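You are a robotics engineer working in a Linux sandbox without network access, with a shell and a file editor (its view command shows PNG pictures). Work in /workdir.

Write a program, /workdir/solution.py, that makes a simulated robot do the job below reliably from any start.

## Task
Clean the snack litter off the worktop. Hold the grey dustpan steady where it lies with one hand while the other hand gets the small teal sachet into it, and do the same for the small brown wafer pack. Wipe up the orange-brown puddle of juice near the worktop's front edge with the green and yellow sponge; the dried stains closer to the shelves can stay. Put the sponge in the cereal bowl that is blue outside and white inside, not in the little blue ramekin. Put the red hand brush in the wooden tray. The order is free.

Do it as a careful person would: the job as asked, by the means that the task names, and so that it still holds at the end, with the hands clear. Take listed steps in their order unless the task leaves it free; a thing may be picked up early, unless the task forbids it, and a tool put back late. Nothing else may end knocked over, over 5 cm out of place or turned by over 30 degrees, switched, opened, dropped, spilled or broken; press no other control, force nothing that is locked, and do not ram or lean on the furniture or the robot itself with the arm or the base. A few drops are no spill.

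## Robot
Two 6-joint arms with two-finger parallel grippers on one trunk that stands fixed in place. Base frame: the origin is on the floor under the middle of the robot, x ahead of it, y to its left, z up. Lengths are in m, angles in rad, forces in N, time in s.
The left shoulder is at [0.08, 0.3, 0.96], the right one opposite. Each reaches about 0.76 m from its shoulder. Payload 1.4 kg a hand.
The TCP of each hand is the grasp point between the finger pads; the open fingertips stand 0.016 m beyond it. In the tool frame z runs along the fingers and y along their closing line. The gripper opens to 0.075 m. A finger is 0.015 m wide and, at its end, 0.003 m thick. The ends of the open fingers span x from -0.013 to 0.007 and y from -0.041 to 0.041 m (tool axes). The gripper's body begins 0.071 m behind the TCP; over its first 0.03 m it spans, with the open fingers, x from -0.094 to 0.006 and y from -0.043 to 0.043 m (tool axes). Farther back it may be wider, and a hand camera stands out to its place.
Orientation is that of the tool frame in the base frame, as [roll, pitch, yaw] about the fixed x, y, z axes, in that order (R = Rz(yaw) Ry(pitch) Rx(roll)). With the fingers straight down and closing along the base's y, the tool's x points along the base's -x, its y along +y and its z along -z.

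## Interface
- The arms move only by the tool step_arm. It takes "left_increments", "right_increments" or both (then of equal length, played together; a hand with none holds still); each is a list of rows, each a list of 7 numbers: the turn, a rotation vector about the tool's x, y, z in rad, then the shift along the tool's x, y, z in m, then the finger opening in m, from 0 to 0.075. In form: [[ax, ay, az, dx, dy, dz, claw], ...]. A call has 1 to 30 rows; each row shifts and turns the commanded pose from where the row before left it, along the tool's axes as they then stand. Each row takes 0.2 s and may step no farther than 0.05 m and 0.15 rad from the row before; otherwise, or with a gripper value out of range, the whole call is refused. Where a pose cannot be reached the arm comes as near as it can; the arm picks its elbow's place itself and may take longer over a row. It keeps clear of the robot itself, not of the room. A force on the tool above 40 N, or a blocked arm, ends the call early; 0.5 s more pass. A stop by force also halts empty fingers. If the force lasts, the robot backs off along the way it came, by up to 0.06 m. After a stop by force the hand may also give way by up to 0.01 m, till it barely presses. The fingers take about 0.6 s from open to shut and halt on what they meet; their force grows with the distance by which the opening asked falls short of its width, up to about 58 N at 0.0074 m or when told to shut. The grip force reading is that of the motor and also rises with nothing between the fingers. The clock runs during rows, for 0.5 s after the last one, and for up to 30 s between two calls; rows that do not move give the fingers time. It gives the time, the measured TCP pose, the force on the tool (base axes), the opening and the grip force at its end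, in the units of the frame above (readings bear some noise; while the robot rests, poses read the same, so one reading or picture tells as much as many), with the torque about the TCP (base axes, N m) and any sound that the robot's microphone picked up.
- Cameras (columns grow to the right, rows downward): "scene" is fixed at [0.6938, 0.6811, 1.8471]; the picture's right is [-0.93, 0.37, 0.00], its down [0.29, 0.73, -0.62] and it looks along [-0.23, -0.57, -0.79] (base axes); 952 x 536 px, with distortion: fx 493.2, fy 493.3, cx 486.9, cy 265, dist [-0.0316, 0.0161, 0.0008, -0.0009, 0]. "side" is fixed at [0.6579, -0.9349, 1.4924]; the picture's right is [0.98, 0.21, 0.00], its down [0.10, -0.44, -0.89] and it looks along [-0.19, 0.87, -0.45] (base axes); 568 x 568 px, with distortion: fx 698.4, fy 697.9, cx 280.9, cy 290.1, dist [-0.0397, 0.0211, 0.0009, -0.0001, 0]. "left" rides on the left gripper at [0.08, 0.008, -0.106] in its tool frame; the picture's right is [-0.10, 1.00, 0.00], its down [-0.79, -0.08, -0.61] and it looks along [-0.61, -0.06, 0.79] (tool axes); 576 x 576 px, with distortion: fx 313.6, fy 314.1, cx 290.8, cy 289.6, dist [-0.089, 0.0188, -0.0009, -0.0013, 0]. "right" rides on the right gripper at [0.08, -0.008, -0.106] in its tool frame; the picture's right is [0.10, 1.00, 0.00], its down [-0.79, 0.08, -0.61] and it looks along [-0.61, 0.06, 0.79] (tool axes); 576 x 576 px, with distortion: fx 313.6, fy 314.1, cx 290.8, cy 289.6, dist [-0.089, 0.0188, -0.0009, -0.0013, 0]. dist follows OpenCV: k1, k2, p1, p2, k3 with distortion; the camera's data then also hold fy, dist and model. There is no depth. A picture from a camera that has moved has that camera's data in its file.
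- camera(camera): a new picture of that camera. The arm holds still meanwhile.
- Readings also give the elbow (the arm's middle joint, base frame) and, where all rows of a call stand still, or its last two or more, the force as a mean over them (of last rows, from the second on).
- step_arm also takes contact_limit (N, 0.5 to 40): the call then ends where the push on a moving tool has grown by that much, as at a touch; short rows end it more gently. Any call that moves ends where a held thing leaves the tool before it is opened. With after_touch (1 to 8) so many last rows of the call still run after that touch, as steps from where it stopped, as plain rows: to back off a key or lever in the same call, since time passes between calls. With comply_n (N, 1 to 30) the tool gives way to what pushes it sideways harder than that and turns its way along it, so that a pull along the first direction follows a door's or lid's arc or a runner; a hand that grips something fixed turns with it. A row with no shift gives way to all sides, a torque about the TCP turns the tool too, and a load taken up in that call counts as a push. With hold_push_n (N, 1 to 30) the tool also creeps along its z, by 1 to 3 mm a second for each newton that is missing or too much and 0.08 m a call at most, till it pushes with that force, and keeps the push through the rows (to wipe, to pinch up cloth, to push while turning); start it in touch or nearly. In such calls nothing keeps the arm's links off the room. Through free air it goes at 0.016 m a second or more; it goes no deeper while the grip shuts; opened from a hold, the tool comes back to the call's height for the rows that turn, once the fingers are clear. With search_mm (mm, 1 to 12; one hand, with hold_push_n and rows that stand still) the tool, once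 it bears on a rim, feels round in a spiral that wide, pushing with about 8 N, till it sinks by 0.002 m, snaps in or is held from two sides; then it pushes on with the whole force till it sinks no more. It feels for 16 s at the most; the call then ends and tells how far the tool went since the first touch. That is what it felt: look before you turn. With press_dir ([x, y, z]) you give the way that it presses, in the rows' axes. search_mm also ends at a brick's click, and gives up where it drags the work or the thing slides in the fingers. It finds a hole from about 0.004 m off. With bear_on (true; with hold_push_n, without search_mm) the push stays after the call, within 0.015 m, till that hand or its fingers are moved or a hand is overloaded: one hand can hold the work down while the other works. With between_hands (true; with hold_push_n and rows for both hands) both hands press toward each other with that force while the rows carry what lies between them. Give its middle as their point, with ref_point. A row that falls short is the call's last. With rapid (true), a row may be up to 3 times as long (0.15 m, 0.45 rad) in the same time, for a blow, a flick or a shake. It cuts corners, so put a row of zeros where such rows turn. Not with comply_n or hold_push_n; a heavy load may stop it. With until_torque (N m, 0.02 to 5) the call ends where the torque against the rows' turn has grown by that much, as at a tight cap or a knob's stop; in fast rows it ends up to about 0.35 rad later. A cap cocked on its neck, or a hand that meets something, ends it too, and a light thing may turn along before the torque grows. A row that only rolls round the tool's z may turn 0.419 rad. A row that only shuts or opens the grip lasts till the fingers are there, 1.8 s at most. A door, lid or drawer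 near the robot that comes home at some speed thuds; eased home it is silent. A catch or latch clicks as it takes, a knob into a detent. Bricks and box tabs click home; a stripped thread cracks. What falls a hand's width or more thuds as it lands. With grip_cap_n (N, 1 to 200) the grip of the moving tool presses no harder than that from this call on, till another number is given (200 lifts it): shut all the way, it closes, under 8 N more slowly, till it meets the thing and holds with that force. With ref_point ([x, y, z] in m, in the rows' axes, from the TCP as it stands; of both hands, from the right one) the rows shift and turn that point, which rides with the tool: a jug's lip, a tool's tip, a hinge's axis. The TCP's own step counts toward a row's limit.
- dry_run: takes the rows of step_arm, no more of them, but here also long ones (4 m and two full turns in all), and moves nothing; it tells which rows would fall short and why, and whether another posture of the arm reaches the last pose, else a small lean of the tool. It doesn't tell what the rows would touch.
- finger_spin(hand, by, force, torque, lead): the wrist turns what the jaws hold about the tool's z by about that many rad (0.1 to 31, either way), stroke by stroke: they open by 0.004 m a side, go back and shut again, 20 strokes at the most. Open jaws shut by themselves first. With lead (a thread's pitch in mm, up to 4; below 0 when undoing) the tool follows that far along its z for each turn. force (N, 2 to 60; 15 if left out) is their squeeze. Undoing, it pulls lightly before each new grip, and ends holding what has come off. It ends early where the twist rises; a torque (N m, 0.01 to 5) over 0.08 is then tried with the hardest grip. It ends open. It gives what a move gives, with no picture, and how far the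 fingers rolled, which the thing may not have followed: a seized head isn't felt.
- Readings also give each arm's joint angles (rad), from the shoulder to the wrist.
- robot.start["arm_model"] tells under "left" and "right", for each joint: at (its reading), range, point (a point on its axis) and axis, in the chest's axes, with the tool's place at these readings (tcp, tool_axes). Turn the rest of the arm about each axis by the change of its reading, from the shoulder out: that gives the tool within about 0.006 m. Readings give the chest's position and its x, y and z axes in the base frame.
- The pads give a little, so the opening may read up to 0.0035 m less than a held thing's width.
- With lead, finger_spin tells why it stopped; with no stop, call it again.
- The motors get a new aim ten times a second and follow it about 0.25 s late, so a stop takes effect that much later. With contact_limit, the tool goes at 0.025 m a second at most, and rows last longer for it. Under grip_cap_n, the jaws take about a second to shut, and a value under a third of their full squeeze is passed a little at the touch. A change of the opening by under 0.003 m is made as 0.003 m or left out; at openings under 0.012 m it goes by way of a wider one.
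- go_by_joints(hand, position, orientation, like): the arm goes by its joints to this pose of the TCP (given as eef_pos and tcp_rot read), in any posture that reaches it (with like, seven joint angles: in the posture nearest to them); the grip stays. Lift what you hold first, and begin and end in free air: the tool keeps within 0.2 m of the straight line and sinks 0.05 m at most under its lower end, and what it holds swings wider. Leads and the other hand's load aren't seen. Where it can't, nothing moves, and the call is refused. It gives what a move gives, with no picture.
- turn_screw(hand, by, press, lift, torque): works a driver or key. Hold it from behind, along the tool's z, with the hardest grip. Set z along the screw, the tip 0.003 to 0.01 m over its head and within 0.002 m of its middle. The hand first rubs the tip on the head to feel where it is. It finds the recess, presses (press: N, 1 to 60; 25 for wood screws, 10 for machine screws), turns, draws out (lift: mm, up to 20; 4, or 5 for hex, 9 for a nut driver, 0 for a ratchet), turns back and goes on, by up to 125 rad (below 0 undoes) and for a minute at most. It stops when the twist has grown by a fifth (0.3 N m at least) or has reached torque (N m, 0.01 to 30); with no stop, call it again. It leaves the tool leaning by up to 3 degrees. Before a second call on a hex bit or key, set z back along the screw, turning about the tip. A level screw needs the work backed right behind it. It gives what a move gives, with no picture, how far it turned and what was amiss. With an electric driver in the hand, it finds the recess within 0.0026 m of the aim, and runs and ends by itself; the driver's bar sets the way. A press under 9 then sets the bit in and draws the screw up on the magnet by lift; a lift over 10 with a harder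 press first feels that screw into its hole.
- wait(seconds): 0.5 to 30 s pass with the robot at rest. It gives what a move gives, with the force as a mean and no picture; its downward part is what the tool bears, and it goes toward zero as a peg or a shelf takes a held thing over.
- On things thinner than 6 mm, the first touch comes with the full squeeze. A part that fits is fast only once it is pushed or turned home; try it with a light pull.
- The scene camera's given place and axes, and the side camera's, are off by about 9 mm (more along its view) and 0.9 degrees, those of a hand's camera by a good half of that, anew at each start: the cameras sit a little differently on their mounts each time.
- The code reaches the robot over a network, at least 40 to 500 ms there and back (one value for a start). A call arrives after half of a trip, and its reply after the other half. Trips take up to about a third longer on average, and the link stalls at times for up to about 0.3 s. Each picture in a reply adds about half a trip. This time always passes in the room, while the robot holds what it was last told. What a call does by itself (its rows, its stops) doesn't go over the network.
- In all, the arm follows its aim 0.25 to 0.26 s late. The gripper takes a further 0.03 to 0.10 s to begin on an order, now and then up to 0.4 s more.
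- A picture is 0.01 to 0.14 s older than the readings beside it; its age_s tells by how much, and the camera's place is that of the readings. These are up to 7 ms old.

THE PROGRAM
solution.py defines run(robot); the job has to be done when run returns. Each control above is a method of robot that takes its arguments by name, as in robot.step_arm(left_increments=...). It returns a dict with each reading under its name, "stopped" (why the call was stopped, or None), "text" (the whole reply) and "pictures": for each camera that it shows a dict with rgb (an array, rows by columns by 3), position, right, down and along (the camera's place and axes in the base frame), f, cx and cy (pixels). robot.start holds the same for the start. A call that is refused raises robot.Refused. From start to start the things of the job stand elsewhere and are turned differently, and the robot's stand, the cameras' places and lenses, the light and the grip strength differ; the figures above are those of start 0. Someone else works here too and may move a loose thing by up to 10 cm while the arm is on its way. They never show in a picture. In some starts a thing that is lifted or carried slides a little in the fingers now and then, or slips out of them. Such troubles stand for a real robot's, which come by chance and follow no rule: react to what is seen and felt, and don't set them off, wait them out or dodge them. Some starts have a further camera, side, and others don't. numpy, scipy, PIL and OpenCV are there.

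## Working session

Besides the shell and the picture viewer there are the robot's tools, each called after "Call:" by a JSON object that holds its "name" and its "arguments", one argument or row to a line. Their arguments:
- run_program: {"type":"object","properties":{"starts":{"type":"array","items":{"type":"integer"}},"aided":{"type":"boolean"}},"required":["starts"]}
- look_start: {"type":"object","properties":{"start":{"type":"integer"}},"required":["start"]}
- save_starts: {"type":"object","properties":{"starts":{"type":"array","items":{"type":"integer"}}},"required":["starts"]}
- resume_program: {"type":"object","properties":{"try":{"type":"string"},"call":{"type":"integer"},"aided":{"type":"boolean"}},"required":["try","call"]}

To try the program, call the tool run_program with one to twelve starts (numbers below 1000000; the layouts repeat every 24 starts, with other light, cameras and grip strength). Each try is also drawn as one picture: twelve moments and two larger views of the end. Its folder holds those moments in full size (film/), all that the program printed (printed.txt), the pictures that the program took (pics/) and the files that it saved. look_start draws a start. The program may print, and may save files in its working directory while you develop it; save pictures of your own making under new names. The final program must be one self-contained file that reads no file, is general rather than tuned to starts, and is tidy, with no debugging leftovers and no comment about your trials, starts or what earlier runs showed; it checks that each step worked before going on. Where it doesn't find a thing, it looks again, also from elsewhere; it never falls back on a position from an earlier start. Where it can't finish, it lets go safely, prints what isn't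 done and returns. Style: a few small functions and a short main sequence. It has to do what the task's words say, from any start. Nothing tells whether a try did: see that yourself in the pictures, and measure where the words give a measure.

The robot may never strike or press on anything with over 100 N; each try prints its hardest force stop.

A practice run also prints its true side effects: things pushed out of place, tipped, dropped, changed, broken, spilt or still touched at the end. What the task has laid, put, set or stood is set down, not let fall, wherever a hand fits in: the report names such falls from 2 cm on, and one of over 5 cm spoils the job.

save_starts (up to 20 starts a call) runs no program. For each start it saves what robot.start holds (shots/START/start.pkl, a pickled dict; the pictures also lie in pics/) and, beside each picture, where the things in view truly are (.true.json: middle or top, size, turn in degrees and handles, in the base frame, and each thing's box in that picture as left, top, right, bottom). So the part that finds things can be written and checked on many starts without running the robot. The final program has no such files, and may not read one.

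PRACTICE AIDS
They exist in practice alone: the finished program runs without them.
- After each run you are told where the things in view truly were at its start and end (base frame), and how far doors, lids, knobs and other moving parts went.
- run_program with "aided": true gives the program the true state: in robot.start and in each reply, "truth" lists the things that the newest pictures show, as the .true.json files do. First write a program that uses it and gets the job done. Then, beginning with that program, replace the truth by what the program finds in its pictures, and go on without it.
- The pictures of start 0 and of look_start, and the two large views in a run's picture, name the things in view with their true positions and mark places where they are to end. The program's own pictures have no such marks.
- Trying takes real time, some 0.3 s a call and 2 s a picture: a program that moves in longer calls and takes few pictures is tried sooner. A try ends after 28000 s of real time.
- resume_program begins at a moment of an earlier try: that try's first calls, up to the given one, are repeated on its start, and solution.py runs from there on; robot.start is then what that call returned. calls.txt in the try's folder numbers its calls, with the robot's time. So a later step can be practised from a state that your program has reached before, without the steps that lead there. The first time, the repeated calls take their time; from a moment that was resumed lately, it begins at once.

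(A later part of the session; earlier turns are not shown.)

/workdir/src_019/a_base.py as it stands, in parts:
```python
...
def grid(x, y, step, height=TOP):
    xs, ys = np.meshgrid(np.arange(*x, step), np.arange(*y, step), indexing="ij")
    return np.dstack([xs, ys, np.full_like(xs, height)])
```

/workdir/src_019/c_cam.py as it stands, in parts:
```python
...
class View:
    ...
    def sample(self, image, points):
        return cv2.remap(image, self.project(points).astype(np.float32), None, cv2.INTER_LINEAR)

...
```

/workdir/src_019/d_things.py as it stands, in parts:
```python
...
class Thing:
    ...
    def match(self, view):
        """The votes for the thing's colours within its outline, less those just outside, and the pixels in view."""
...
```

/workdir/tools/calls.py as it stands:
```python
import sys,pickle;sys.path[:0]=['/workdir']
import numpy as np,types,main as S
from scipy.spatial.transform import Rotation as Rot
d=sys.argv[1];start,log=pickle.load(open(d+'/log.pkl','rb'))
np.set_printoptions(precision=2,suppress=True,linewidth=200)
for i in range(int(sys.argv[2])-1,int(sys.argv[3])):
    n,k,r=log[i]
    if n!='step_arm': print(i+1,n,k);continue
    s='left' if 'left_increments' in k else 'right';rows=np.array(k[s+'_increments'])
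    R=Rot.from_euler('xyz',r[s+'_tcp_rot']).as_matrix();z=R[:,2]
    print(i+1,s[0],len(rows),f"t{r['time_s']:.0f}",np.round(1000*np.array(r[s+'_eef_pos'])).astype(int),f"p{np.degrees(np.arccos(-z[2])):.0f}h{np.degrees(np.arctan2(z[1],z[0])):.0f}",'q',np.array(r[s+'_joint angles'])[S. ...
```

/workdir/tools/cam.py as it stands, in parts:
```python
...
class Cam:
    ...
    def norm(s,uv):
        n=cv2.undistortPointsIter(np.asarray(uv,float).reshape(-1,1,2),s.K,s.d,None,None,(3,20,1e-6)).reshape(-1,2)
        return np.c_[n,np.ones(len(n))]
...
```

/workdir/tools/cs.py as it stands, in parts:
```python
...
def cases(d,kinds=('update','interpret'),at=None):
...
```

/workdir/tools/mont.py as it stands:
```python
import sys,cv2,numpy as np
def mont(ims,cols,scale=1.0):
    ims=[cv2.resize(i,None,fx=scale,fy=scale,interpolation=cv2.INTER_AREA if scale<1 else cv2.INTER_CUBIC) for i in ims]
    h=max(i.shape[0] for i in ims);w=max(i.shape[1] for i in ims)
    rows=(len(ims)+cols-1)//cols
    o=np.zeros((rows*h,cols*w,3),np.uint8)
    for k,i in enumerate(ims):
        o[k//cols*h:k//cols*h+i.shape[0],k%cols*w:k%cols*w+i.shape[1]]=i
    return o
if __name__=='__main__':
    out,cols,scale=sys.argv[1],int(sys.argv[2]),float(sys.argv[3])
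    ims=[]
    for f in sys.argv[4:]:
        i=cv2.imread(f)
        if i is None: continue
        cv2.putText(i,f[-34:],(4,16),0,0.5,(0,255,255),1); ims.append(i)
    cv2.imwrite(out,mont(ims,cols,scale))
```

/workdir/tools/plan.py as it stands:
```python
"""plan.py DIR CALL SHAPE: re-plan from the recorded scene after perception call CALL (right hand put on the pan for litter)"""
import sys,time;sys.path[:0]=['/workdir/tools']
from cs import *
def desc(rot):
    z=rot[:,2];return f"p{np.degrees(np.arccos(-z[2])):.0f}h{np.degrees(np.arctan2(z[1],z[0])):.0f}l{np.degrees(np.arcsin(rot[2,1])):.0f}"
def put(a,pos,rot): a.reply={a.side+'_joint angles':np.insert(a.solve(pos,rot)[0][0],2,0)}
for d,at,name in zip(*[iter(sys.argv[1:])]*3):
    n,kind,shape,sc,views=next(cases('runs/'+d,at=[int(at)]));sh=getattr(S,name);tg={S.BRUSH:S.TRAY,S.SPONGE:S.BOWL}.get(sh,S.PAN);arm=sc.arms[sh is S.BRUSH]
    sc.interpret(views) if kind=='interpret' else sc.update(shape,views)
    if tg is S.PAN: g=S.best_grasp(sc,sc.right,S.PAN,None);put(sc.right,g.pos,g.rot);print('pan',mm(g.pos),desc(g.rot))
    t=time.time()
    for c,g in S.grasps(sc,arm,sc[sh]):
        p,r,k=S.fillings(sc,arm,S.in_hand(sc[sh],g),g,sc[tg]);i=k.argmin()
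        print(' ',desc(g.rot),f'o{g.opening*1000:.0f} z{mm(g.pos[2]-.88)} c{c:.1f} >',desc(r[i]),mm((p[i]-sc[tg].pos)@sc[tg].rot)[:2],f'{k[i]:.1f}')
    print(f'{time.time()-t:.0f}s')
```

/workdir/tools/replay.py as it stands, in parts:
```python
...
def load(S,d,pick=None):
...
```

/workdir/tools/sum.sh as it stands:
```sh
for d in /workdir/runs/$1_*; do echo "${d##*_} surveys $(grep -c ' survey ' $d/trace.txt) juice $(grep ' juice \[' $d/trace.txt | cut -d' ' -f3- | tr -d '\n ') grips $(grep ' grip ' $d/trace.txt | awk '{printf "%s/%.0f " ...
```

Call:
{"name": "run_program", "arguments": {
  "starts": [38,39,40,41,42,43,44,45,46,47]
}}

```text
start 38: the program ran to its end; ended at 380 s after 186 calls; force stops 0; side effects: none; picture: runs/020_start38/film.png
truly, at the start (base frame, m): dustpan middle [0.542, -0.05, 0.912], turned 0.0 degrees; mint sachet middle [0.533, 0.184, 0.913], turned 30.0 degrees; wafer pack middle [0.643, 0.149, 0.927], turned -140.0 degrees; sponge middle [0.416, 0.397, 0.896]; cereal bowl middle [0.67, 0.273, 0.914], turned -171.0 degrees; hand brush middle [0.479, -0.225, 0.919], turned 0.0 degrees; wooden tray middle [0.585, -0.43, 0.911], turned 0.0 degrees; flour scoop middle [0.48, -0.7, 0.901], turned -70.0 degrees; kitchen scale tare button middle [0.664, 0.435, 0.899], slid to -0.0 (shut 0.0, open 0.002); ramekin middle [0.52, 0.66, 0.903], turned -90.0 degrees
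truly, at the end (base frame, m): dustpan middle [0.543, -0.053, 0.912], turned 0.0 degrees; mint sachet middle [0.561, -0.012, 0.916]; wafer pack middle [0.536, -0.107, 0.929]; sponge middle [0.666, 0.277, 0.921], turned -174.0 degrees; cereal bowl middle [0.67, 0.273, 0.914], turned -171.0 degrees; hand brush middle [0.552, -0.437, 0.928], turned 0.0 degrees; wooden tray middle [0.585, -0.43, 0.911], turned 0.0 degrees; ramekin middle [0.52, 0.66, 0.903], turned -90.0 degrees; flour scoop middle [0.48, -0.7, 0.901], turned -70.0 degrees; kitchen scale tare button middle [0.664, 0.435, 0.899], slid to -0.0 (shut 0.0, open 0.002)
truly, parts that move: kitchen scale tare button slides from 0 (shut) to 2 (open) mm: -0 at the start, -0 to -0 on the way, -0 at the end; dial turns from 0 (shut) to 355 (open) degrees: 0 at the start, 0 to 0 on the way, 0 at the end; left pantry counter cupboard door turns from 0 (shut) to 94 (open) degrees: 0 at the start, 0 to 0 on the way, 0 at the end; middle pantry counter cupboard door turns from 0 (shut) to 94 (open) degrees: 0 at the start, 0 to 0 on the way, 0 at the end

start 39: the program ran to its end; ended at 428 s after 187 calls; force stops 0; side effects: none; picture: runs/020_start39/film.png
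truly, at the start (base frame, m): dustpan middle [0.542, 0.1, 0.912], turned 0.0 degrees; mint sachet middle [0.525, 0.307, 0.913], turned 149.0 degrees; wafer pack middle [0.623, 0.257, 0.927], turned -19.0 degrees; sponge middle [0.411, 0.554, 0.896]; cereal bowl middle [0.612, 0.441, 0.914], turned 173.0 degrees; hand brush middle [0.587, -0.069, 0.919], turned -176.0 degrees; wooden tray middle [0.585, -0.28, 0.911], turned 0.0 degrees; flour scoop middle [0.48, -0.55, 0.901], turned -70.0 degrees; cereal bowl middle [0.5, -0.78, 0.914], turned -90.0 degrees
truly, at the end (base frame, m): dustpan middle [0.542, 0.099, 0.912], turned 0.0 degrees; mint sachet middle [0.567, 0.141, 0.917]; wafer pack middle [0.546, 0.097, 0.93]; sponge middle [0.618, 0.441, 0.921], turned -149.0 degrees; cereal bowl middle [0.612, 0.441, 0.914], turned 173.0 degrees; hand brush middle [0.587, -0.285, 0.928], turned -176.0 degrees; wooden tray middle [0.585, -0.28, 0.911], turned 0.0 degrees; flour scoop middle [0.48, -0.55, 0.901], turned -70.0 degrees; jar lid middle [0.7, -0.53, 0.972], turned -90.0 degrees
truly, parts that move: kitchen scale tare button slides from 0 (shut) to 2 (open) mm: -0 at the start, -0 to -0 on the way, -0 at the end; dial turns from 0 (shut) to 355 (open) degrees: 0 at the start, 0 to 0 on the way, 0 at the end; middle pantry counter cupboard door turns from 0 (shut) to 94 (open) degrees: 0 at the start, 0 to 0 on the way, 0 at the end; left pantry counter cupboard door turns from 0 (shut) to 94 (open) degrees: 0 at the start, 0 to 0 on the way, 0 at the end

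start 40: the program ran to its end; ended at 376 s after 177 calls; force stops 0; side effects: none; picture: runs/020_start40/film.png
truly, at the start (base frame, m): dustpan middle [0.542, 0.05, 0.912], turned 0.0 degrees; mint sachet middle [0.599, 0.235, 0.913], turned -132.0 degrees; wafer pack middle [0.679, 0.218, 0.927], turned -146.0 degrees; sponge middle [0.441, 0.414, 0.896]; cereal bowl middle [0.644, 0.368, 0.914], turned 108.0 degrees; hand brush middle [0.554, -0.128, 0.919], turned -178.0 degrees; wooden tray middle [0.585, -0.33, 0.911], turned 0.0 degrees; flour scoop middle [0.48, -0.6, 0.901], turned -70.0 degrees
truly, at the end (base frame, m): dustpan middle [0.543, 0.05, 0.912], turned 0.0 degrees; mint sachet middle [0.567, 0.09, 0.916]; wafer pack middle [0.542, -0.004, 0.929]; sponge middle [0.65, 0.369, 0.922], turned -14.0 degrees; cereal bowl middle [0.644, 0.368, 0.914], turned 108.0 degrees; hand brush middle [0.592, -0.332, 0.928], turned -178.0 degrees; wooden tray middle [0.585, -0.33, 0.911], turned 0.0 degrees; flour scoop middle [0.48, -0.6, 0.901], turned -70.0 degrees; kitchen scale tare button middle [0.664, 0.535, 0.899], slid to -0.0 (shut 0.0, open 0.002)
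truly, parts that move: kitchen scale tare button slides from 0 (shut) to 2 (open) mm: -0 at the start, -0 to -0 on the way, -0 at the end; dial turns from 0 (shut) to 355 (open) degrees: 0 at the start, 0 to 0 on the way, 0 at the end; middle pantry counter cupboard door turns from 0 (shut) to 94 (open) degrees: 0 at the start, 0 to 0 on the way, 0 at the end

start 41: the program ran to its end; ended at 409 s after 185 calls; force stops 0; side effects: none; picture: runs/020_start41/film.png
truly, at the start (base frame, m): dustpan middle [0.492, 0.0, 0.912], turned 0.0 degrees; mint sachet middle [0.522, 0.175, 0.913], turned 143.0 degrees; wafer pack middle [0.676, 0.18, 0.927], turned -154.0 degrees; sponge middle [0.423, 0.482, 0.896]; cereal bowl middle [0.632, 0.352, 0.914], turned 84.0 degrees; hand brush middle [0.429, -0.175, 0.919], turned 0.0 degrees; wooden tray middle [0.535, -0.38, 0.911], turned 0.0 degrees; flour scoop middle [0.43, -0.65, 0.901], turned -70.0 degrees; kitchen scale tare button middle [0.614, 0.485, 0.899], slid to -0.0 (shut 0.0, open 0.002)
truly, at the end (base frame, m): dustpan middle [0.492, -0.004, 0.912], turned 0.0 degrees; mint sachet middle [0.509, -0.003, 0.917]; wafer pack middle [0.493, -0.045, 0.929]; sponge middle [0.638, 0.353, 0.921], turned -173.0 degrees; cereal bowl middle [0.632, 0.352, 0.914], turned 84.0 degrees; hand brush middle [0.543, -0.392, 0.928], turned 0.0 degrees; wooden tray middle [0.535, -0.38, 0.911], turned 0.0 degrees; flour scoop middle [0.43, -0.65, 0.901], turned -70.0 degrees; kitchen scale tare button middle [0.614, 0.485, 0.899], slid to -0.0 (shut 0.0, open 0.002); ramekin middle [0.47, 0.71, 0.903], turned -90.0 degrees; jar lid middle [0.65, -0.63, 0.972], turned -90.0 degrees
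truly, parts that move: kitchen scale tare button slides from 0 (shut) to 2 (open) mm: -0 at the start, -0 to -0 on the way, -0 at the end; dial turns from 0 (shut) to 355 (open) degrees: 0 at the start, 0 to 0 on the way, 0 at the end

start 42: the program ran to its end; ended at 369 s after 179 calls; force stops 0; side effects: none; picture: runs/020_start42/film.png
truly, at the start (base frame, m): dustpan middle [0.542, 0.05, 0.912], turned 0.0 degrees; mint sachet middle [0.536, 0.201, 0.913], turned -89.0 degrees; wafer pack middle [0.695, 0.203, 0.927], turned -18.0 degrees; sponge middle [0.519, 0.417, 0.896]; cereal bowl middle [0.675, 0.365, 0.914], turned 111.0 degrees; hand brush middle [0.497, -0.121, 0.919], turned -1.0 degrees; wooden tray middle [0.585, -0.33, 0.911], turned 0.0 degrees; flour scoop middle [0.48, -0.6, 0.901], turned -70.0 degrees; kitchen scale tare button middle [0.664, 0.535, 0.899], slid to -0.0 (shut 0.0, open 0.002)
truly, at the end (base frame, m): dustpan middle [0.544, 0.05, 0.912], turned 1.0 degrees; mint sachet middle [0.533, 0.085, 0.916]; wafer pack middle [0.543, 0.002, 0.93]; sponge middle [0.679, 0.368, 0.921], turned -155.0 degrees; cereal bowl middle [0.675, 0.365, 0.914], turned 111.0 degrees; hand brush middle [0.545, -0.33, 0.928], turned -1.0 degrees; wooden tray middle [0.585, -0.33, 0.911], turned 0.0 degrees; flour scoop middle [0.48, -0.6, 0.901], turned -70.0 degrees; kitchen scale tare button middle [0.664, 0.535, 0.899], slid to -0.0 (shut 0.0, open 0.002); jar lid middle [0.7, -0.58, 0.972], turned -90.0 degrees
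truly, parts that move: kitchen scale tare button slides from 0 (shut) to 2 (open) mm: -0 at the start, -0 to -0 on the way, -0 at the end; dial turns from 0 (shut) to 355 (open) degrees: 0 at the start, 0 to 0 on the way, 0 at the end

start 43: the program ran to its end; ended at 417 s after 194 calls; force stops 0; side effects: none; picture: runs/020_start43/film.png
truly, at the start (base frame, m): dustpan middle [0.548, -0.031, 0.912], turned 2.0 degrees; mint sachet middle [0.533, 0.162, 0.913], turned 153.0 degrees; wafer pack middle [0.532, 0.235, 0.927], turned -12.0 degrees; sponge middle [0.42, 0.432, 0.896]; cereal bowl middle [0.642, 0.304, 0.914], turned -178.0 degrees; hand brush middle [0.646, -0.215, 0.919], turned 178.0 degrees; wooden tray middle [0.585, -0.43, 0.911], turned 0.0 degrees; flour scoop middle [0.48, -0.7, 0.901], turned -70.0 degrees; kitchen scale tare button middle [0.664, 0.435, 0.899], slid to -0.0 (shut 0.0, open 0.002); ramekin middle [0.52, 0.66, 0.903], turned -90.0 degrees
truly, at the end (base frame, m): dustpan middle [0.55, -0.033, 0.912], turned 2.0 degrees; mint sachet middle [0.569, 0.008, 0.917]; wafer pack middle [0.55, -0.077, 0.93]; sponge middle [0.649, 0.305, 0.922], turned 1.0 degrees; cereal bowl middle [0.642, 0.304, 0.914], turned -178.0 degrees; hand brush middle [0.588, -0.434, 0.928], turned 178.0 degrees; wooden tray middle [0.585, -0.43, 0.911], turned 0.0 degrees; ramekin middle [0.52, 0.66, 0.903], turned -90.0 degrees; flour scoop middle [0.48, -0.7, 0.901], turned -70.0 degrees; kitchen scale tare button middle [0.664, 0.435, 0.899], slid to -0.0 (shut 0.0, open 0.002)
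truly, parts that move: kitchen scale tare button slides from 0 (shut) to 2 (open) mm: -0 at the start, -0 to -0 on the way, -0 at the end; dial turns from 0 (shut) to 355 (open) degrees: 0 at the start, 0 to 0 on the way, 0 at the end

start 44: the program ran to its end; ended at 406 s after 185 calls; force stops 0; side effects: none; picture: runs/020_start44/film.png
truly, at the start (base frame, m): dustpan middle [0.487, 0.063, 0.912], turned -2.0 degrees; mint sachet middle [0.525, 0.267, 0.913], turned 10.0 degrees; wafer pack middle [0.723, 0.199, 0.927], turned -5.0 degrees; sponge middle [0.535, 0.47, 0.896]; cereal bowl middle [0.695, 0.359, 0.914], turned 95.0 degrees; hand brush middle [0.467, -0.122, 0.919], turned -5.0 degrees; wooden tray middle [0.585, -0.33, 0.911], turned 0.0 degrees; flour scoop middle [0.48, -0.6, 0.901], turned -70.0 degrees; kitchen scale tare button middle [0.664, 0.535, 0.899], slid to -0.0 (shut 0.0, open 0.002)
truly, at the end (base frame, m): dustpan middle [0.488, 0.061, 0.912], turned -1.0 degrees; mint sachet middle [0.533, 0.081, 0.889]; wafer pack middle [0.543, 0.038, 0.892]; sponge middle [0.703, 0.36, 0.922], turned 12.0 degrees; cereal bowl middle [0.695, 0.359, 0.914], turned 95.0 degrees; hand brush middle [0.546, -0.334, 0.928], turned -6.0 degrees; wooden tray middle [0.585, -0.33, 0.911], turned 0.0 degrees; flour scoop middle [0.48, -0.6, 0.901], turned -70.0 degrees; kitchen scale tare button middle [0.664, 0.535, 0.899], slid to -0.0 (shut 0.0, open 0.002)
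truly, parts that move: kitchen scale tare button slides from 0 (shut) to 2 (open) mm: -0 at the start, -0 to -0 on the way, -0 at the end; dial turns from 0 (shut) to 355 (open) degrees: 0 at the start, 0 to 0 on the way, 0 at the end; middle pantry counter cupboard door turns from 0 (shut) to 94 (open) degrees: 0 at the start, 0 to 0 on the way, 0 at the end
110 see wafer pack MOVED [541, 38, 895] d [35, 18] y-36 q-0.23/0.39 LY

start 45: the program ran to its end; ended at 418 s after 176 calls; force stops 0; side effects: none; picture: runs/020_start45/film.png
truly, at the start (base frame, m): dustpan middle [0.542, 0.1, 0.912], turned 0.0 degrees; mint sachet middle [0.524, 0.318, 0.913], turned 127.0 degrees; wafer pack middle [0.73, 0.29, 0.927], turned -172.0 degrees; sponge middle [0.431, 0.613, 0.896]; cereal bowl middle [0.707, 0.426, 0.914], turned -151.0 degrees; hand brush middle [0.465, -0.053, 0.919], turned 0.0 degrees; wooden tray middle [0.585, -0.28, 0.911], turned 0.0 degrees; flour scoop middle [0.48, -0.55, 0.901], turned -70.0 degrees; cereal bowl middle [0.5, -0.78, 0.914], turned -90.0 degrees
truly, at the end (base frame, m): dustpan middle [0.542, 0.097, 0.912], turned 0.0 degrees; mint sachet middle [0.558, 0.141, 0.916]; wafer pack middle [0.533, 0.097, 0.929]; sponge middle [0.716, 0.43, 0.923], turned -159.0 degrees; cereal bowl middle [0.707, 0.426, 0.914], turned -151.0 degrees; hand brush middle [0.61, -0.271, 0.907], turned -52.0 degrees; wooden tray middle [0.585, -0.28, 0.911], turned 0.0 degrees; flour scoop middle [0.48, -0.55, 0.901], turned -70.0 degrees; jar lid middle [0.7, -0.53, 0.972], turned -90.0 degrees; kitchen scale tare button middle [0.664, 0.585, 0.899], slid to -0.0 (shut 0.0, open 0.002)
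truly, parts that move: kitchen scale tare button slides from 0 (shut) to 2 (open) mm: -0 at the start, -0 to -0 on the way, -0 at the end; dial turns from 0 (shut) to 355 (open) degrees: 0 at the start, 0 to 0 on the way, 0 at the end; middle pantry counter cupboard door turns from 0 (shut) to 94 (open) degrees: 0 at the start, 0 to 0 on the way, 0 at the end; left pantry counter cupboard door turns from 0 (shut) to 94 (open) degrees: 0 at the start, 0 to 0 on the way, 0 at the end
53 see hand brush MOVED [627, -256, 907] d [31, 11] y-46 q0.04/0.28 LY

start 46: the program ran to its end; ended at 379 s after 175 calls; force stops 0; side effects: none; picture: runs/020_start46/film.png
truly, at the start (base frame, m): dustpan middle [0.532, 0.002, 0.912], turned -2.0 degrees; mint sachet middle [0.513, 0.214, 0.913], turned 14.0 degrees; wafer pack middle [0.623, 0.158, 0.927], turned -179.0 degrees; sponge middle [0.378, 0.455, 0.896]; cereal bowl middle [0.661, 0.328, 0.914], turned 76.0 degrees; hand brush middle [0.596, -0.171, 0.919], turned 179.0 degrees; wooden tray middle [0.535, -0.38, 0.911], turned 0.0 degrees; flour scoop middle [0.43, -0.65, 0.901], turned -70.0 degrees; kitchen scale tare button middle [0.614, 0.485, 0.899], slid to -0.0 (shut 0.0, open 0.002); jar lid middle [0.65, -0.63, 0.972], turned -90.0 degrees
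truly, at the end (base frame, m): dustpan middle [0.533, 0.0, 0.912], turned -2.0 degrees; mint sachet middle [0.553, 0.042, 0.916]; wafer pack middle [0.527, -0.044, 0.929]; sponge middle [0.668, 0.328, 0.922], turned -4.0 degrees; cereal bowl middle [0.661, 0.328, 0.914], turned 76.0 degrees; hand brush middle [0.54, -0.382, 0.928], turned 179.0 degrees; wooden tray middle [0.535, -0.38, 0.911], turned 0.0 degrees; flour scoop middle [0.43, -0.65, 0.901], turned -70.0 degrees; kitchen scale tare button middle [0.614, 0.485, 0.899], slid to -0.0 (shut 0.0, open 0.002); ramekin middle [0.47, 0.71, 0.903], turned -90.0 degrees; jar lid middle [0.65, -0.63, 0.972], turned -90.0 degrees
truly, parts that move: kitchen scale tare button slides from 0 (shut) to 2 (open) mm: -0 at the start, -0 to -0 on the way, -0 at the end; dial turns from 0 (shut) to 355 (open) degrees: 0 at the start, 0 to 0 on the way, 0 at the end; left pantry counter cupboard door turns from 0 (shut) to 94 (open) degrees: 0 at the start, 0 to 0 on the way, 0 at the end; middle pantry counter cupboard door turns from 0 (shut) to 94 (open) degrees: 0 at the start, 0 to 0 on the way, 0 at the end

start 47: the program ran to its end; ended at 397 s after 176 calls; force stops 0; side effects: none; picture: runs/020_start47/film.png
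truly, at the start (base frame, m): dustpan middle [0.542, 0.05, 0.912], turned 0.0 degrees; mint sachet middle [0.472, 0.209, 0.913], turned 53.0 degrees; wafer pack middle [0.726, 0.268, 0.927], turned -148.0 degrees; sponge middle [0.414, 0.45, 0.896]; cereal bowl middle [0.682, 0.39, 0.914], turned -12.0 degrees; hand brush middle [0.479, -0.125, 0.919], turned 0.0 degrees; wooden tray middle [0.585, -0.33, 0.911], turned 0.0 degrees; flour scoop middle [0.48, -0.6, 0.901], turned -70.0 degrees; kitchen scale tare button middle [0.664, 0.535, 0.899], slid to -0.0 (shut 0.0, open 0.002)
truly, at the end (base frame, m): dustpan middle [0.543, 0.048, 0.912], turned 1.0 degrees; mint sachet middle [0.565, 0.089, 0.916]; wafer pack middle [0.559, 0.003, 0.93]; sponge middle [0.687, 0.39, 0.921], turned 5.0 degrees; cereal bowl middle [0.682, 0.39, 0.914], turned -12.0 degrees; hand brush middle [0.546, -0.337, 0.928], turned 1.0 degrees; wooden tray middle [0.585, -0.33, 0.911], turned 0.0 degrees; flour scoop middle [0.48, -0.6, 0.901], turned -70.0 degrees; kitchen scale tare button middle [0.664, 0.535, 0.899], slid to -0.0 (shut 0.0, open 0.002); jar lid middle [0.7, -0.58, 0.972], turned -90.0 degrees
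truly, parts that move: kitchen scale tare button slides from 0 (shut) to 2 (open) mm: -0 at the start, -0 to -0 on the way, -0 at the end; dial turns from 0 (shut) to 355 (open) degrees: 0 at the start, 0 to 0 on the way, 0 at the end; popcorn maker switch turns from -12 (shut) to 12 (open) degrees: -12 at the start, -12 to -12 on the way, -12 at the end; left pantry counter cupboard door turns from 0 (shut) to 94 (open) degrees: 0 at the start, 0 to 0 on the way, 0 at the end; middle pantry counter cupboard door turns from 0 (shut) to 94 (open) degrees: 0 at the start, 0 to 0 on the way, 0 at the end
148 see sponge MOVED [719, 372, 911] d [24, -7] y-148 q0.22/0.36 LY
```

```bash
cd /workdir
bash tools/sum.sh 020; grep -v " look " runs/020_start45/trace.txt | cut -c1-120 | sed -n 3,9p; python3 tools/calls.py runs/020_start45 36 49 | cut -c1-120; python3 tools/mont.py view/a.png 3 0.7 runs/020_start45/o04*tray* runs/020_start45/o053* runs/020_start47/o148* runs/020_start47/o13*bowl*
```

```text
start38 surveys 2 juice [859][12,12,9,34][][] grips 36/57 22/18 2/32 2/4 42/7  minq 0.24 
start39 surveys 2 juice [863][33][][] grips 36/50 22/15 2/8 3/5 44/7  minq 0.11 
start40 surveys 2 juice [971][][] grips 36/60 22/17 2/33 2/30 42/7  minq 0.21 
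start41 surveys 2 juice [857][51][][] grips 36/57 22/17 2/34 2/5 43/8  minq 0.15 
start42 surveys 2 juice [962][][] grips 36/58 22/17 2/6 2/4 41/8  minq 0.20 
start43 surveys 2 juice [862][34,15,12][36][][] grips 36/58 22/14 2/30 2/34 44/7  minq 0.18 
start44 surveys 2 juice [878][14,9][][] grips 36/50 22/12 2/4 2/18 42/7  minq 0.13 
start45 surveys 2 juice [872][][] grips 38/55 22/17 2/31 2/31 43/7  minq 0.07 
start46 surveys 2 juice [972][][] grips 36/56 22/17 2/6 2/5 40/8  minq 0.18 
start47 surveys 2 juice [842][][] grips 36/60 22/11 2/5 2/7 42/8  minq 0.10 
30 see hand brush  [471, -41, 919] d [0, 1] y-0 q0.49/0.50 
36 down [496, -41, 50] r p28 h45 l20 err [2, 2, 3] aim [0, -1, -1] e1.22 F [6.0, 3.0, 4.0]
37 grip r (60,) 38 55.3
40 see wooden tray  [595, -267, 911] d [0, 0] y-0 q0.52/0.52 
46 down [611, -290, 66] r p29 h-15 l21 err [4, 1, 1] aim [9, -1, 21] e0.91 F [9.0, 0.0, -0.0]
53 see hand brush MOVED [627, -256, 907] d [31, 11] y-46 q0.04/0.28 LY
53 done hand brush t 25.6
36 r 1 t98 [498 -55 929] p28h44 q [0.42 0.65 1.22 0.81 1.41 0.5 ] F [6. 3. 4.] o 62.0 
37 r 6 t100 [499 -51 932] p29h45 q [0.42 0.64 1.23 0.8  1.4  0.5 ] F [4. 2. 3.] o 38.5 
38 r 4 t102 [491 -59 948] p26h45 q [0.42 0.65 1.13 0.94 1.42 0.5 ] F [-8. -3. -5.] o 38.5 
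39 r 17 t107 [ 554 -270 1054] p45h-27 q [0.17 0.44 1.13 0.89 2.01 0.4 ] F [6. 2. 1.] o 38.5 
40 camera {'camera': 'right'}
41 r 11 t111 [ 592 -304 1033] p29h-18 q [-0.04  0.92  0.3   1.44  1.7   1.01] F [-4.  1. -3.] o 38.5 
42 r 4 t113 [ 597 -304  974] p26h-20 q [-0.04  0.83  0.72  1.17  1.71  1.01] F [-0.  0. -2.] o 38.5 
43 r 2 t114 [ 602 -304  955] p26h-19 q [-0.04  0.8   0.84  1.06  1.7   1.02] F [-0.  0. -4.] o 38.5 
44 r 1 t115 [ 603 -304  955] p26h-19 q [-0.04  0.81  0.84  1.06  1.7   1.02] F [-3. -0. -5.] o 38.5 
45 r 3 t116 [ 606 -304  943] p27h-19 q [-0.04  0.8   0.9   0.99  1.7   1.02] F [10. -0.  0.] o 38.5 
46 r 1 t117 [ 607 -304  943] p27h-19 q [-0.04  0.8   0.91  0.98  1.7   1.02] F [ 9.  0. -0.] o 38.5 
47 r 5 t119 [ 611 -304  940] p30h-17 q [-0.04  0.76  1.    0.88  1.7   1.02] F [6. 0. 2.] o 38.5 
48 r 10 t124 [ 611 -303  940] p30h-16 q [-0.04  0.76  1.    0.87  1.7   1.02] F [2. 0. 1.] o 62.8 
49 r 5 t126 [ 613 -304  985] p31h-16 q [-0.04  0.78  0.79  1.05  1.7   1.02] F [-13.   1.  -6.] o 62.8 
```

View /workdir/view/a.png

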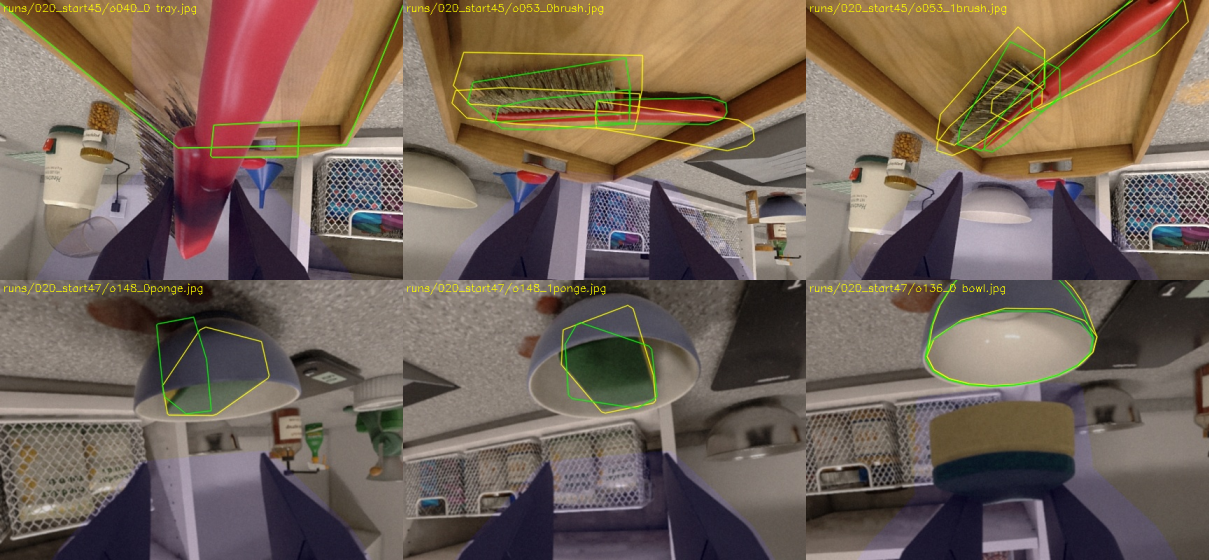

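```bash
cd /workdir && export OMP_NUM_THREADS=1; python3 tools/plan.py 020_start45 30 BRUSH; ls runs/020_start45 | grep -v "^o[0-9]" | tr '\n' ' '; cat > /tmp/mv.py <<'E'
import sys,glob,json,re,numpy as np
N={'stpan':'dustpan','brush':'hand brush','bowl':'cereal bowl','ponge':'sponge','achet':'mint sachet','pack':'wafer pack','tray':'wooden tray'}
worst=[]
for d in sorted(glob.glob('runs/01[489]_*')+glob.glob('runs/02*')):
    s=int(d.split('start')[1]);T={}
    for f in glob.glob(f'shots/{s%24}/pics/*.true.json'):
        j=json.load(open(f));j=j if isinstance(j,list) else j.get('things',j.get('truth'))
        for t in j:
            p=t.get('middle') or t.get('top')
            if p and p[1]>-.7: T[t['name']]=np.array(p[:2])*1000
    l=next(x for x in open(d+'/trace.txt') if ' survey ' in x)
    D={k:np.array([int(a),int(b)])-T[N[k]] for k,a,b in re.findall(r'(\w+)\[(-?\d+), (-?\d+)\]',l) if k in N and N[k] in T}
    m=np.median(list(D.values()),0);k=max(D,key=lambda k:np.linalg.norm(D[k]-m));worst.append(f"{s}:{k}{np.linalg.norm(D[k]-m):.0f}")
print(*worst)
E
python3 /tmp/mv.py; cat > /tmp/ju.py <<'E'
import sys,glob;sys.path[:0]=['/workdir/tools']
from cs import *
ims=[]
for d in sys.argv[1:]:
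    C=list(cases(d,('interpret',)));spill=C[-1][3].spill;c=spill.mean((0,1));plan=S.grid((c[0]-.08,c[0]+.08),(c[1]-.1,c[1]+.1),.0008)
    for n,k,sh,sc,views in (C[0],C[-1]): v=views[1];ims.append(np.ascontiguousarray(v.sample(v.rgb,plan)[::-1,::-1,::-1][:200,:250]))
cv2.imwrite('view/a.png',mont(ims,6,.95))
E
python3 /tmp/ju.py runs/020_start{38,39,40,41,42,43,44,45,46}
```

```text
  p22h64l20 o62 z50 c15.8 > p22h4l20 [27, 22] 1.4
  p28h45l20 o62 z50 c14.7 > p28h-15l20 [-13, 22] 0.9
1s
calls.txt cases.pkl film film.png log.pkl pics printed.txt solution.py trace.txt 
numpy/_core/fromnumeric.py:3860: RuntimeWarning: Mean of empty slice.
  return _methods._mean(a, axis=axis, dtype=dtype,
numpy/_core/_methods.py:144: RuntimeWarning: invalid value encountered in scalar divide
  ret = ret.dtype.type(ret / rcount)
Traceback (most recent call last):
  File "/tmp/mv.py", line 13, in <module>
    m=np.median(list(D.values()),0);k=max(D,key=lambda k:np.linalg.norm(D[k]-m));worst.append(f"{s}:{k}{np.linalg.norm(D[k]-m):.0f}")
                                      ~~~^^^^^^^^^^^^^^^^^^^^^^^^^^^^^^^^^^^^^^^
ValueError: max() iterable argument is empty
```

View /workdir/view/a.png

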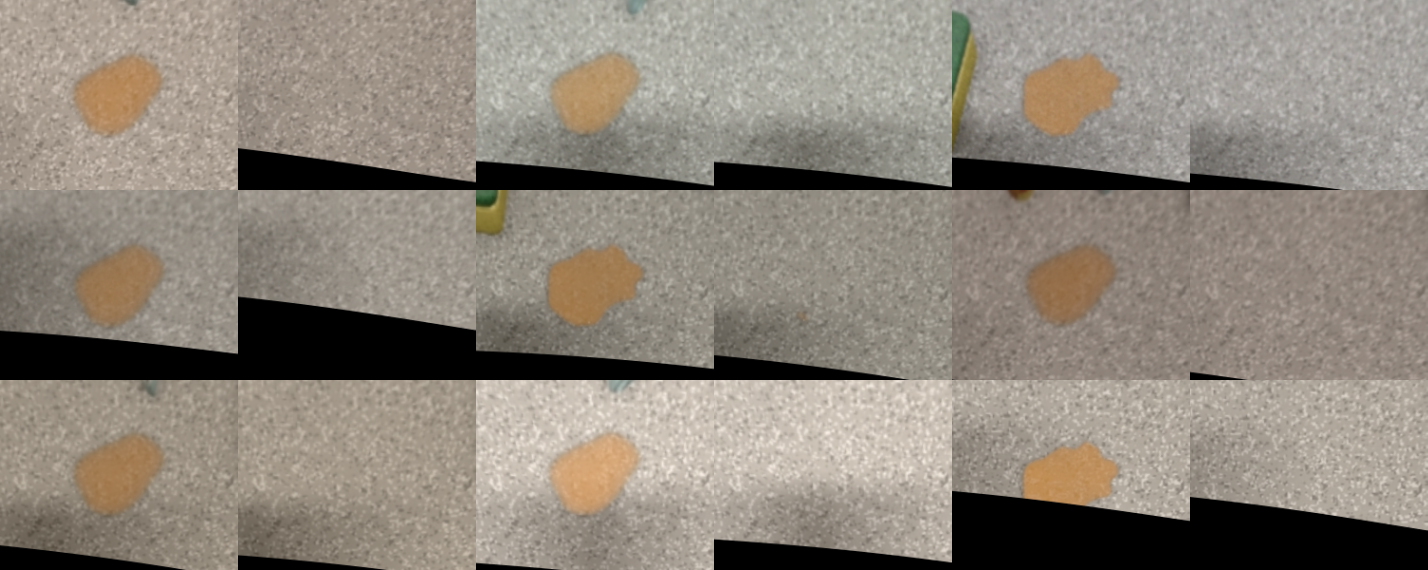

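```bash
cd /workdir && head -c 300 shots/0/pics/000_scene.true.json; echo; sed -i "s/p=t.get('middle') or t.get('top')/p=t.get('middle') or t.get('top') or t.get('pos')/" /tmp/mv.py; python3 - <<'E'
import json
j=json.load(open('/workdir/shots/0/pics/000_scene.true.json'));print(type(j),list(j)[:3] if isinstance(j,dict) else j[0])
E
```

```text
{"time_s": 0.0, "things": [{"name": "dustpan", "centre": [0.542, 0.05, 0.912], "size": [0.343, 0.245, 0.064], "yaw": 0.0, "tilt": 0, "foot_top_z": [0.88, 0.944], "handles": [[0.423, 0.05, 0.929]], "box": [366, 261, 516, 386]}, {"name": "mint sachet", "centre": [0.44, 0.212, 0.913], "size": [0.032, 0
<class 'dict'> ['time_s', 'things']
```

```bash
cd /workdir && sed -i "s/t.get('pos')/t.get('centre')/" /tmp/mv.py; python3 /tmp/mv.py; grep -h " see " runs/0{18,19,20}_*/trace.txt | python3 -c "
import sys,re,collections,numpy as np
D=collections.defaultdict(list)
for l in sys.stdin:
    m=re.match(r'\d+ see (\w+ ?\w*) .*d \[(-?\d+), (-?\d+)\] y(\S+) q(\S+)/(\S+)',l);D[m[1]].append((np.hypot(int(m[2]),int(m[3])),float(m[6])))
for k,v in D.items(): v=np.array(v);print(k,len(v),np.percentile(v[:,0],[50,90,100]).round(),np.percentile(v[:,1],[0,10,50]).round(2))"
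```

```text
25:tray13 26:bowl8 27:tray11 28:bowl10 29:pack5 30:bowl10 24:bowl6 25:tray14 27:tray11 28:bowl11 30:bowl11 32:tray6 31:bowl6 33:bowl7 34:tray9 35:bowl4 36:bowl11 37:tray13 38:tray23 39:bowl6 40:bowl5 41:tray19 42:bowl11 43:tray6 44:bowl7 45:achet12 46:tray10 47:bowl11
hand brush 44 [ 1.  2. 60.] [0.13 0.47 0.52]
wooden tray 22 [2. 4. 9.] [0.45 0.52 0.6 ]
dustpan  32 [0. 0. 9.] [0.25 0.3  0.4 ]
teal sachet 46 [ 4.  9. 19.] [-0.05  0.11  0.27]
wafer pack 47 [ 4. 16. 51.] [-0.06  0.17  0.31]
sponge  44 [ 2.  9. 15.] [0.36 0.54 0.84]
cereal bowl 23 [4. 6. 7.] [0.5  0.56 0.7 ]
sponge MOVED 2 [23. 25. 25.] [0.36 0.39 0.53]
dustpan MOVED 1 [20. 20. 20.] [0.48 0.48 0.48]
```

```bash
cd /workdir && grep -v " look " runs/014_start28/trace.txt | grep -n "brush\|STOP\|FAIL\|grip r" | cut -c1-150 | head -24; tail -2 runs/014_start28/calls.txt; cat tools/redo.py | head -20
```

```text
2:26 survey  tray[592, -393] stpan[669, -20] brush[493, -185]  bowl[714, 336] mekin[550, 704] ponge[556, 360] achet[575, 201]  pack[675, 184] [992]
3:30 see hand brush  [493, -185, 919] d [0, 0] y0 q0.49/0.49 
5:35 grip r (40,) 36 33.9
7:  FAIL 42 descend the right hand is held up on its way
10:80 survey  tray[593, -396] stpan[669, -20] brush[493, -185]  bowl[714, 337] mekin[549, 704] ponge[556, 360] achet[576, 202]  pack[676, 184] [990]
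11:84 see hand brush  [493, -184, 919] d [0, 1] y-0 q0.47/0.48 
13:93 grip r (40,) 36 33.6
15:  FAIL 100 descend the right hand is held up on its way
18:139 survey  tray[593, -397] stpan[669, -20] brush[492, -185]  bowl[714, 337] mekin[550, 706] ponge[555, 360] achet[576, 201]  pack[676, 185] [991]
21:153 grip r (15,) 22 12.9
43:255 see hand brush  [492, -185, 919] d [0, 0] y0 q0.49/0.49 
45:262 grip r (40,) 36 33.5
47:  FAIL 269 descend the right hand is held up on its way
50:307 survey  tray[593, -397] stpan[669, -20] brush[506, -170]LY  bowl[714, 337] mekin[549, 705] ponge[750, 352]LY  pack[731, 75]LY []
53:316 grip r (15,) 22 11.2
54:  FAIL 316 do_chore the teal sachet is not to be seen
56:346 survey  tray[593, -397] stpan[669, -20] brush[506, -170]LY  bowl[714, 337] mekin[550, 704] ponge[750, 352]LY  pack[731, 78]LY []
57:350 see hand brush  [506, -169, 897] d [0, 0] y0 q0.35/0.35 LY
59:355 grip r (40,) 22 33.3
60:  STOP 357 stopped in row 6 (right hand): the held thing left the tool; the commanded pose is now the measured one
61:  FAIL 357 do_chore the right arm was stopped (stopped in row 6 (right hand): the held thing left the tool; the commanded pose is now the measured 
62:  FAIL 362 descend the right hand is held up on its way
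64:391 survey  tray[593, -397] stpan[669, -20] brush[494, -195]LY  bowl[713, 337] mekin[549, 706] ponge[749, 352]LY  pack[735, 82]LY []
67:404 grip r (15,) 22 9.2
476 899.3 s camera
477 903.7 s step_arm
"""writes a solution.py that replays logged step calls first..last of a try, in chunks, with pictures in between"""
import sys,pickle
d,a,b,chunk=sys.argv[1],*map(int,sys.argv[2:5]);s,log=pickle.load(open(d+'/log.pkl','rb'))
calls=[k for n,k,r in log[a-1:b] if n=='step_arm']
open('/workdir/solution.py','w').write(f'''
import cv2,numpy as np
CALLS={calls!r}
def run(robot):
    n=0
    def snap(side,r):
        nonlocal n
        p=robot.camera(camera=side);cv2.imwrite(f"s{{n:02d}}.jpg",p["pictures"][side]["rgb"][:400,:,::-1]);n+=1
        open("t.txt","a").write(f"{{n-1}} {{r.get(side+'_eef_pos')}} o{{r.get(side+'_opening')}} "+str([(t["name"][:5],t["centre"]) for t in p.get("truth",[]) if t["name"][:5] in ("mint ","wafer","hand ")])+"\\n")
    side="left" if "left_increments" in CALLS[0] else "right"
    snap(side,robot.start)
    for k in CALLS:
        rows=k[side+"_increments"]
        for i in range(0,len(rows),{chunk}):
            snap(side,robot.step_arm(**{{**k,side+"_increments":rows[i:i+{chunk}]}}))
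''')
```

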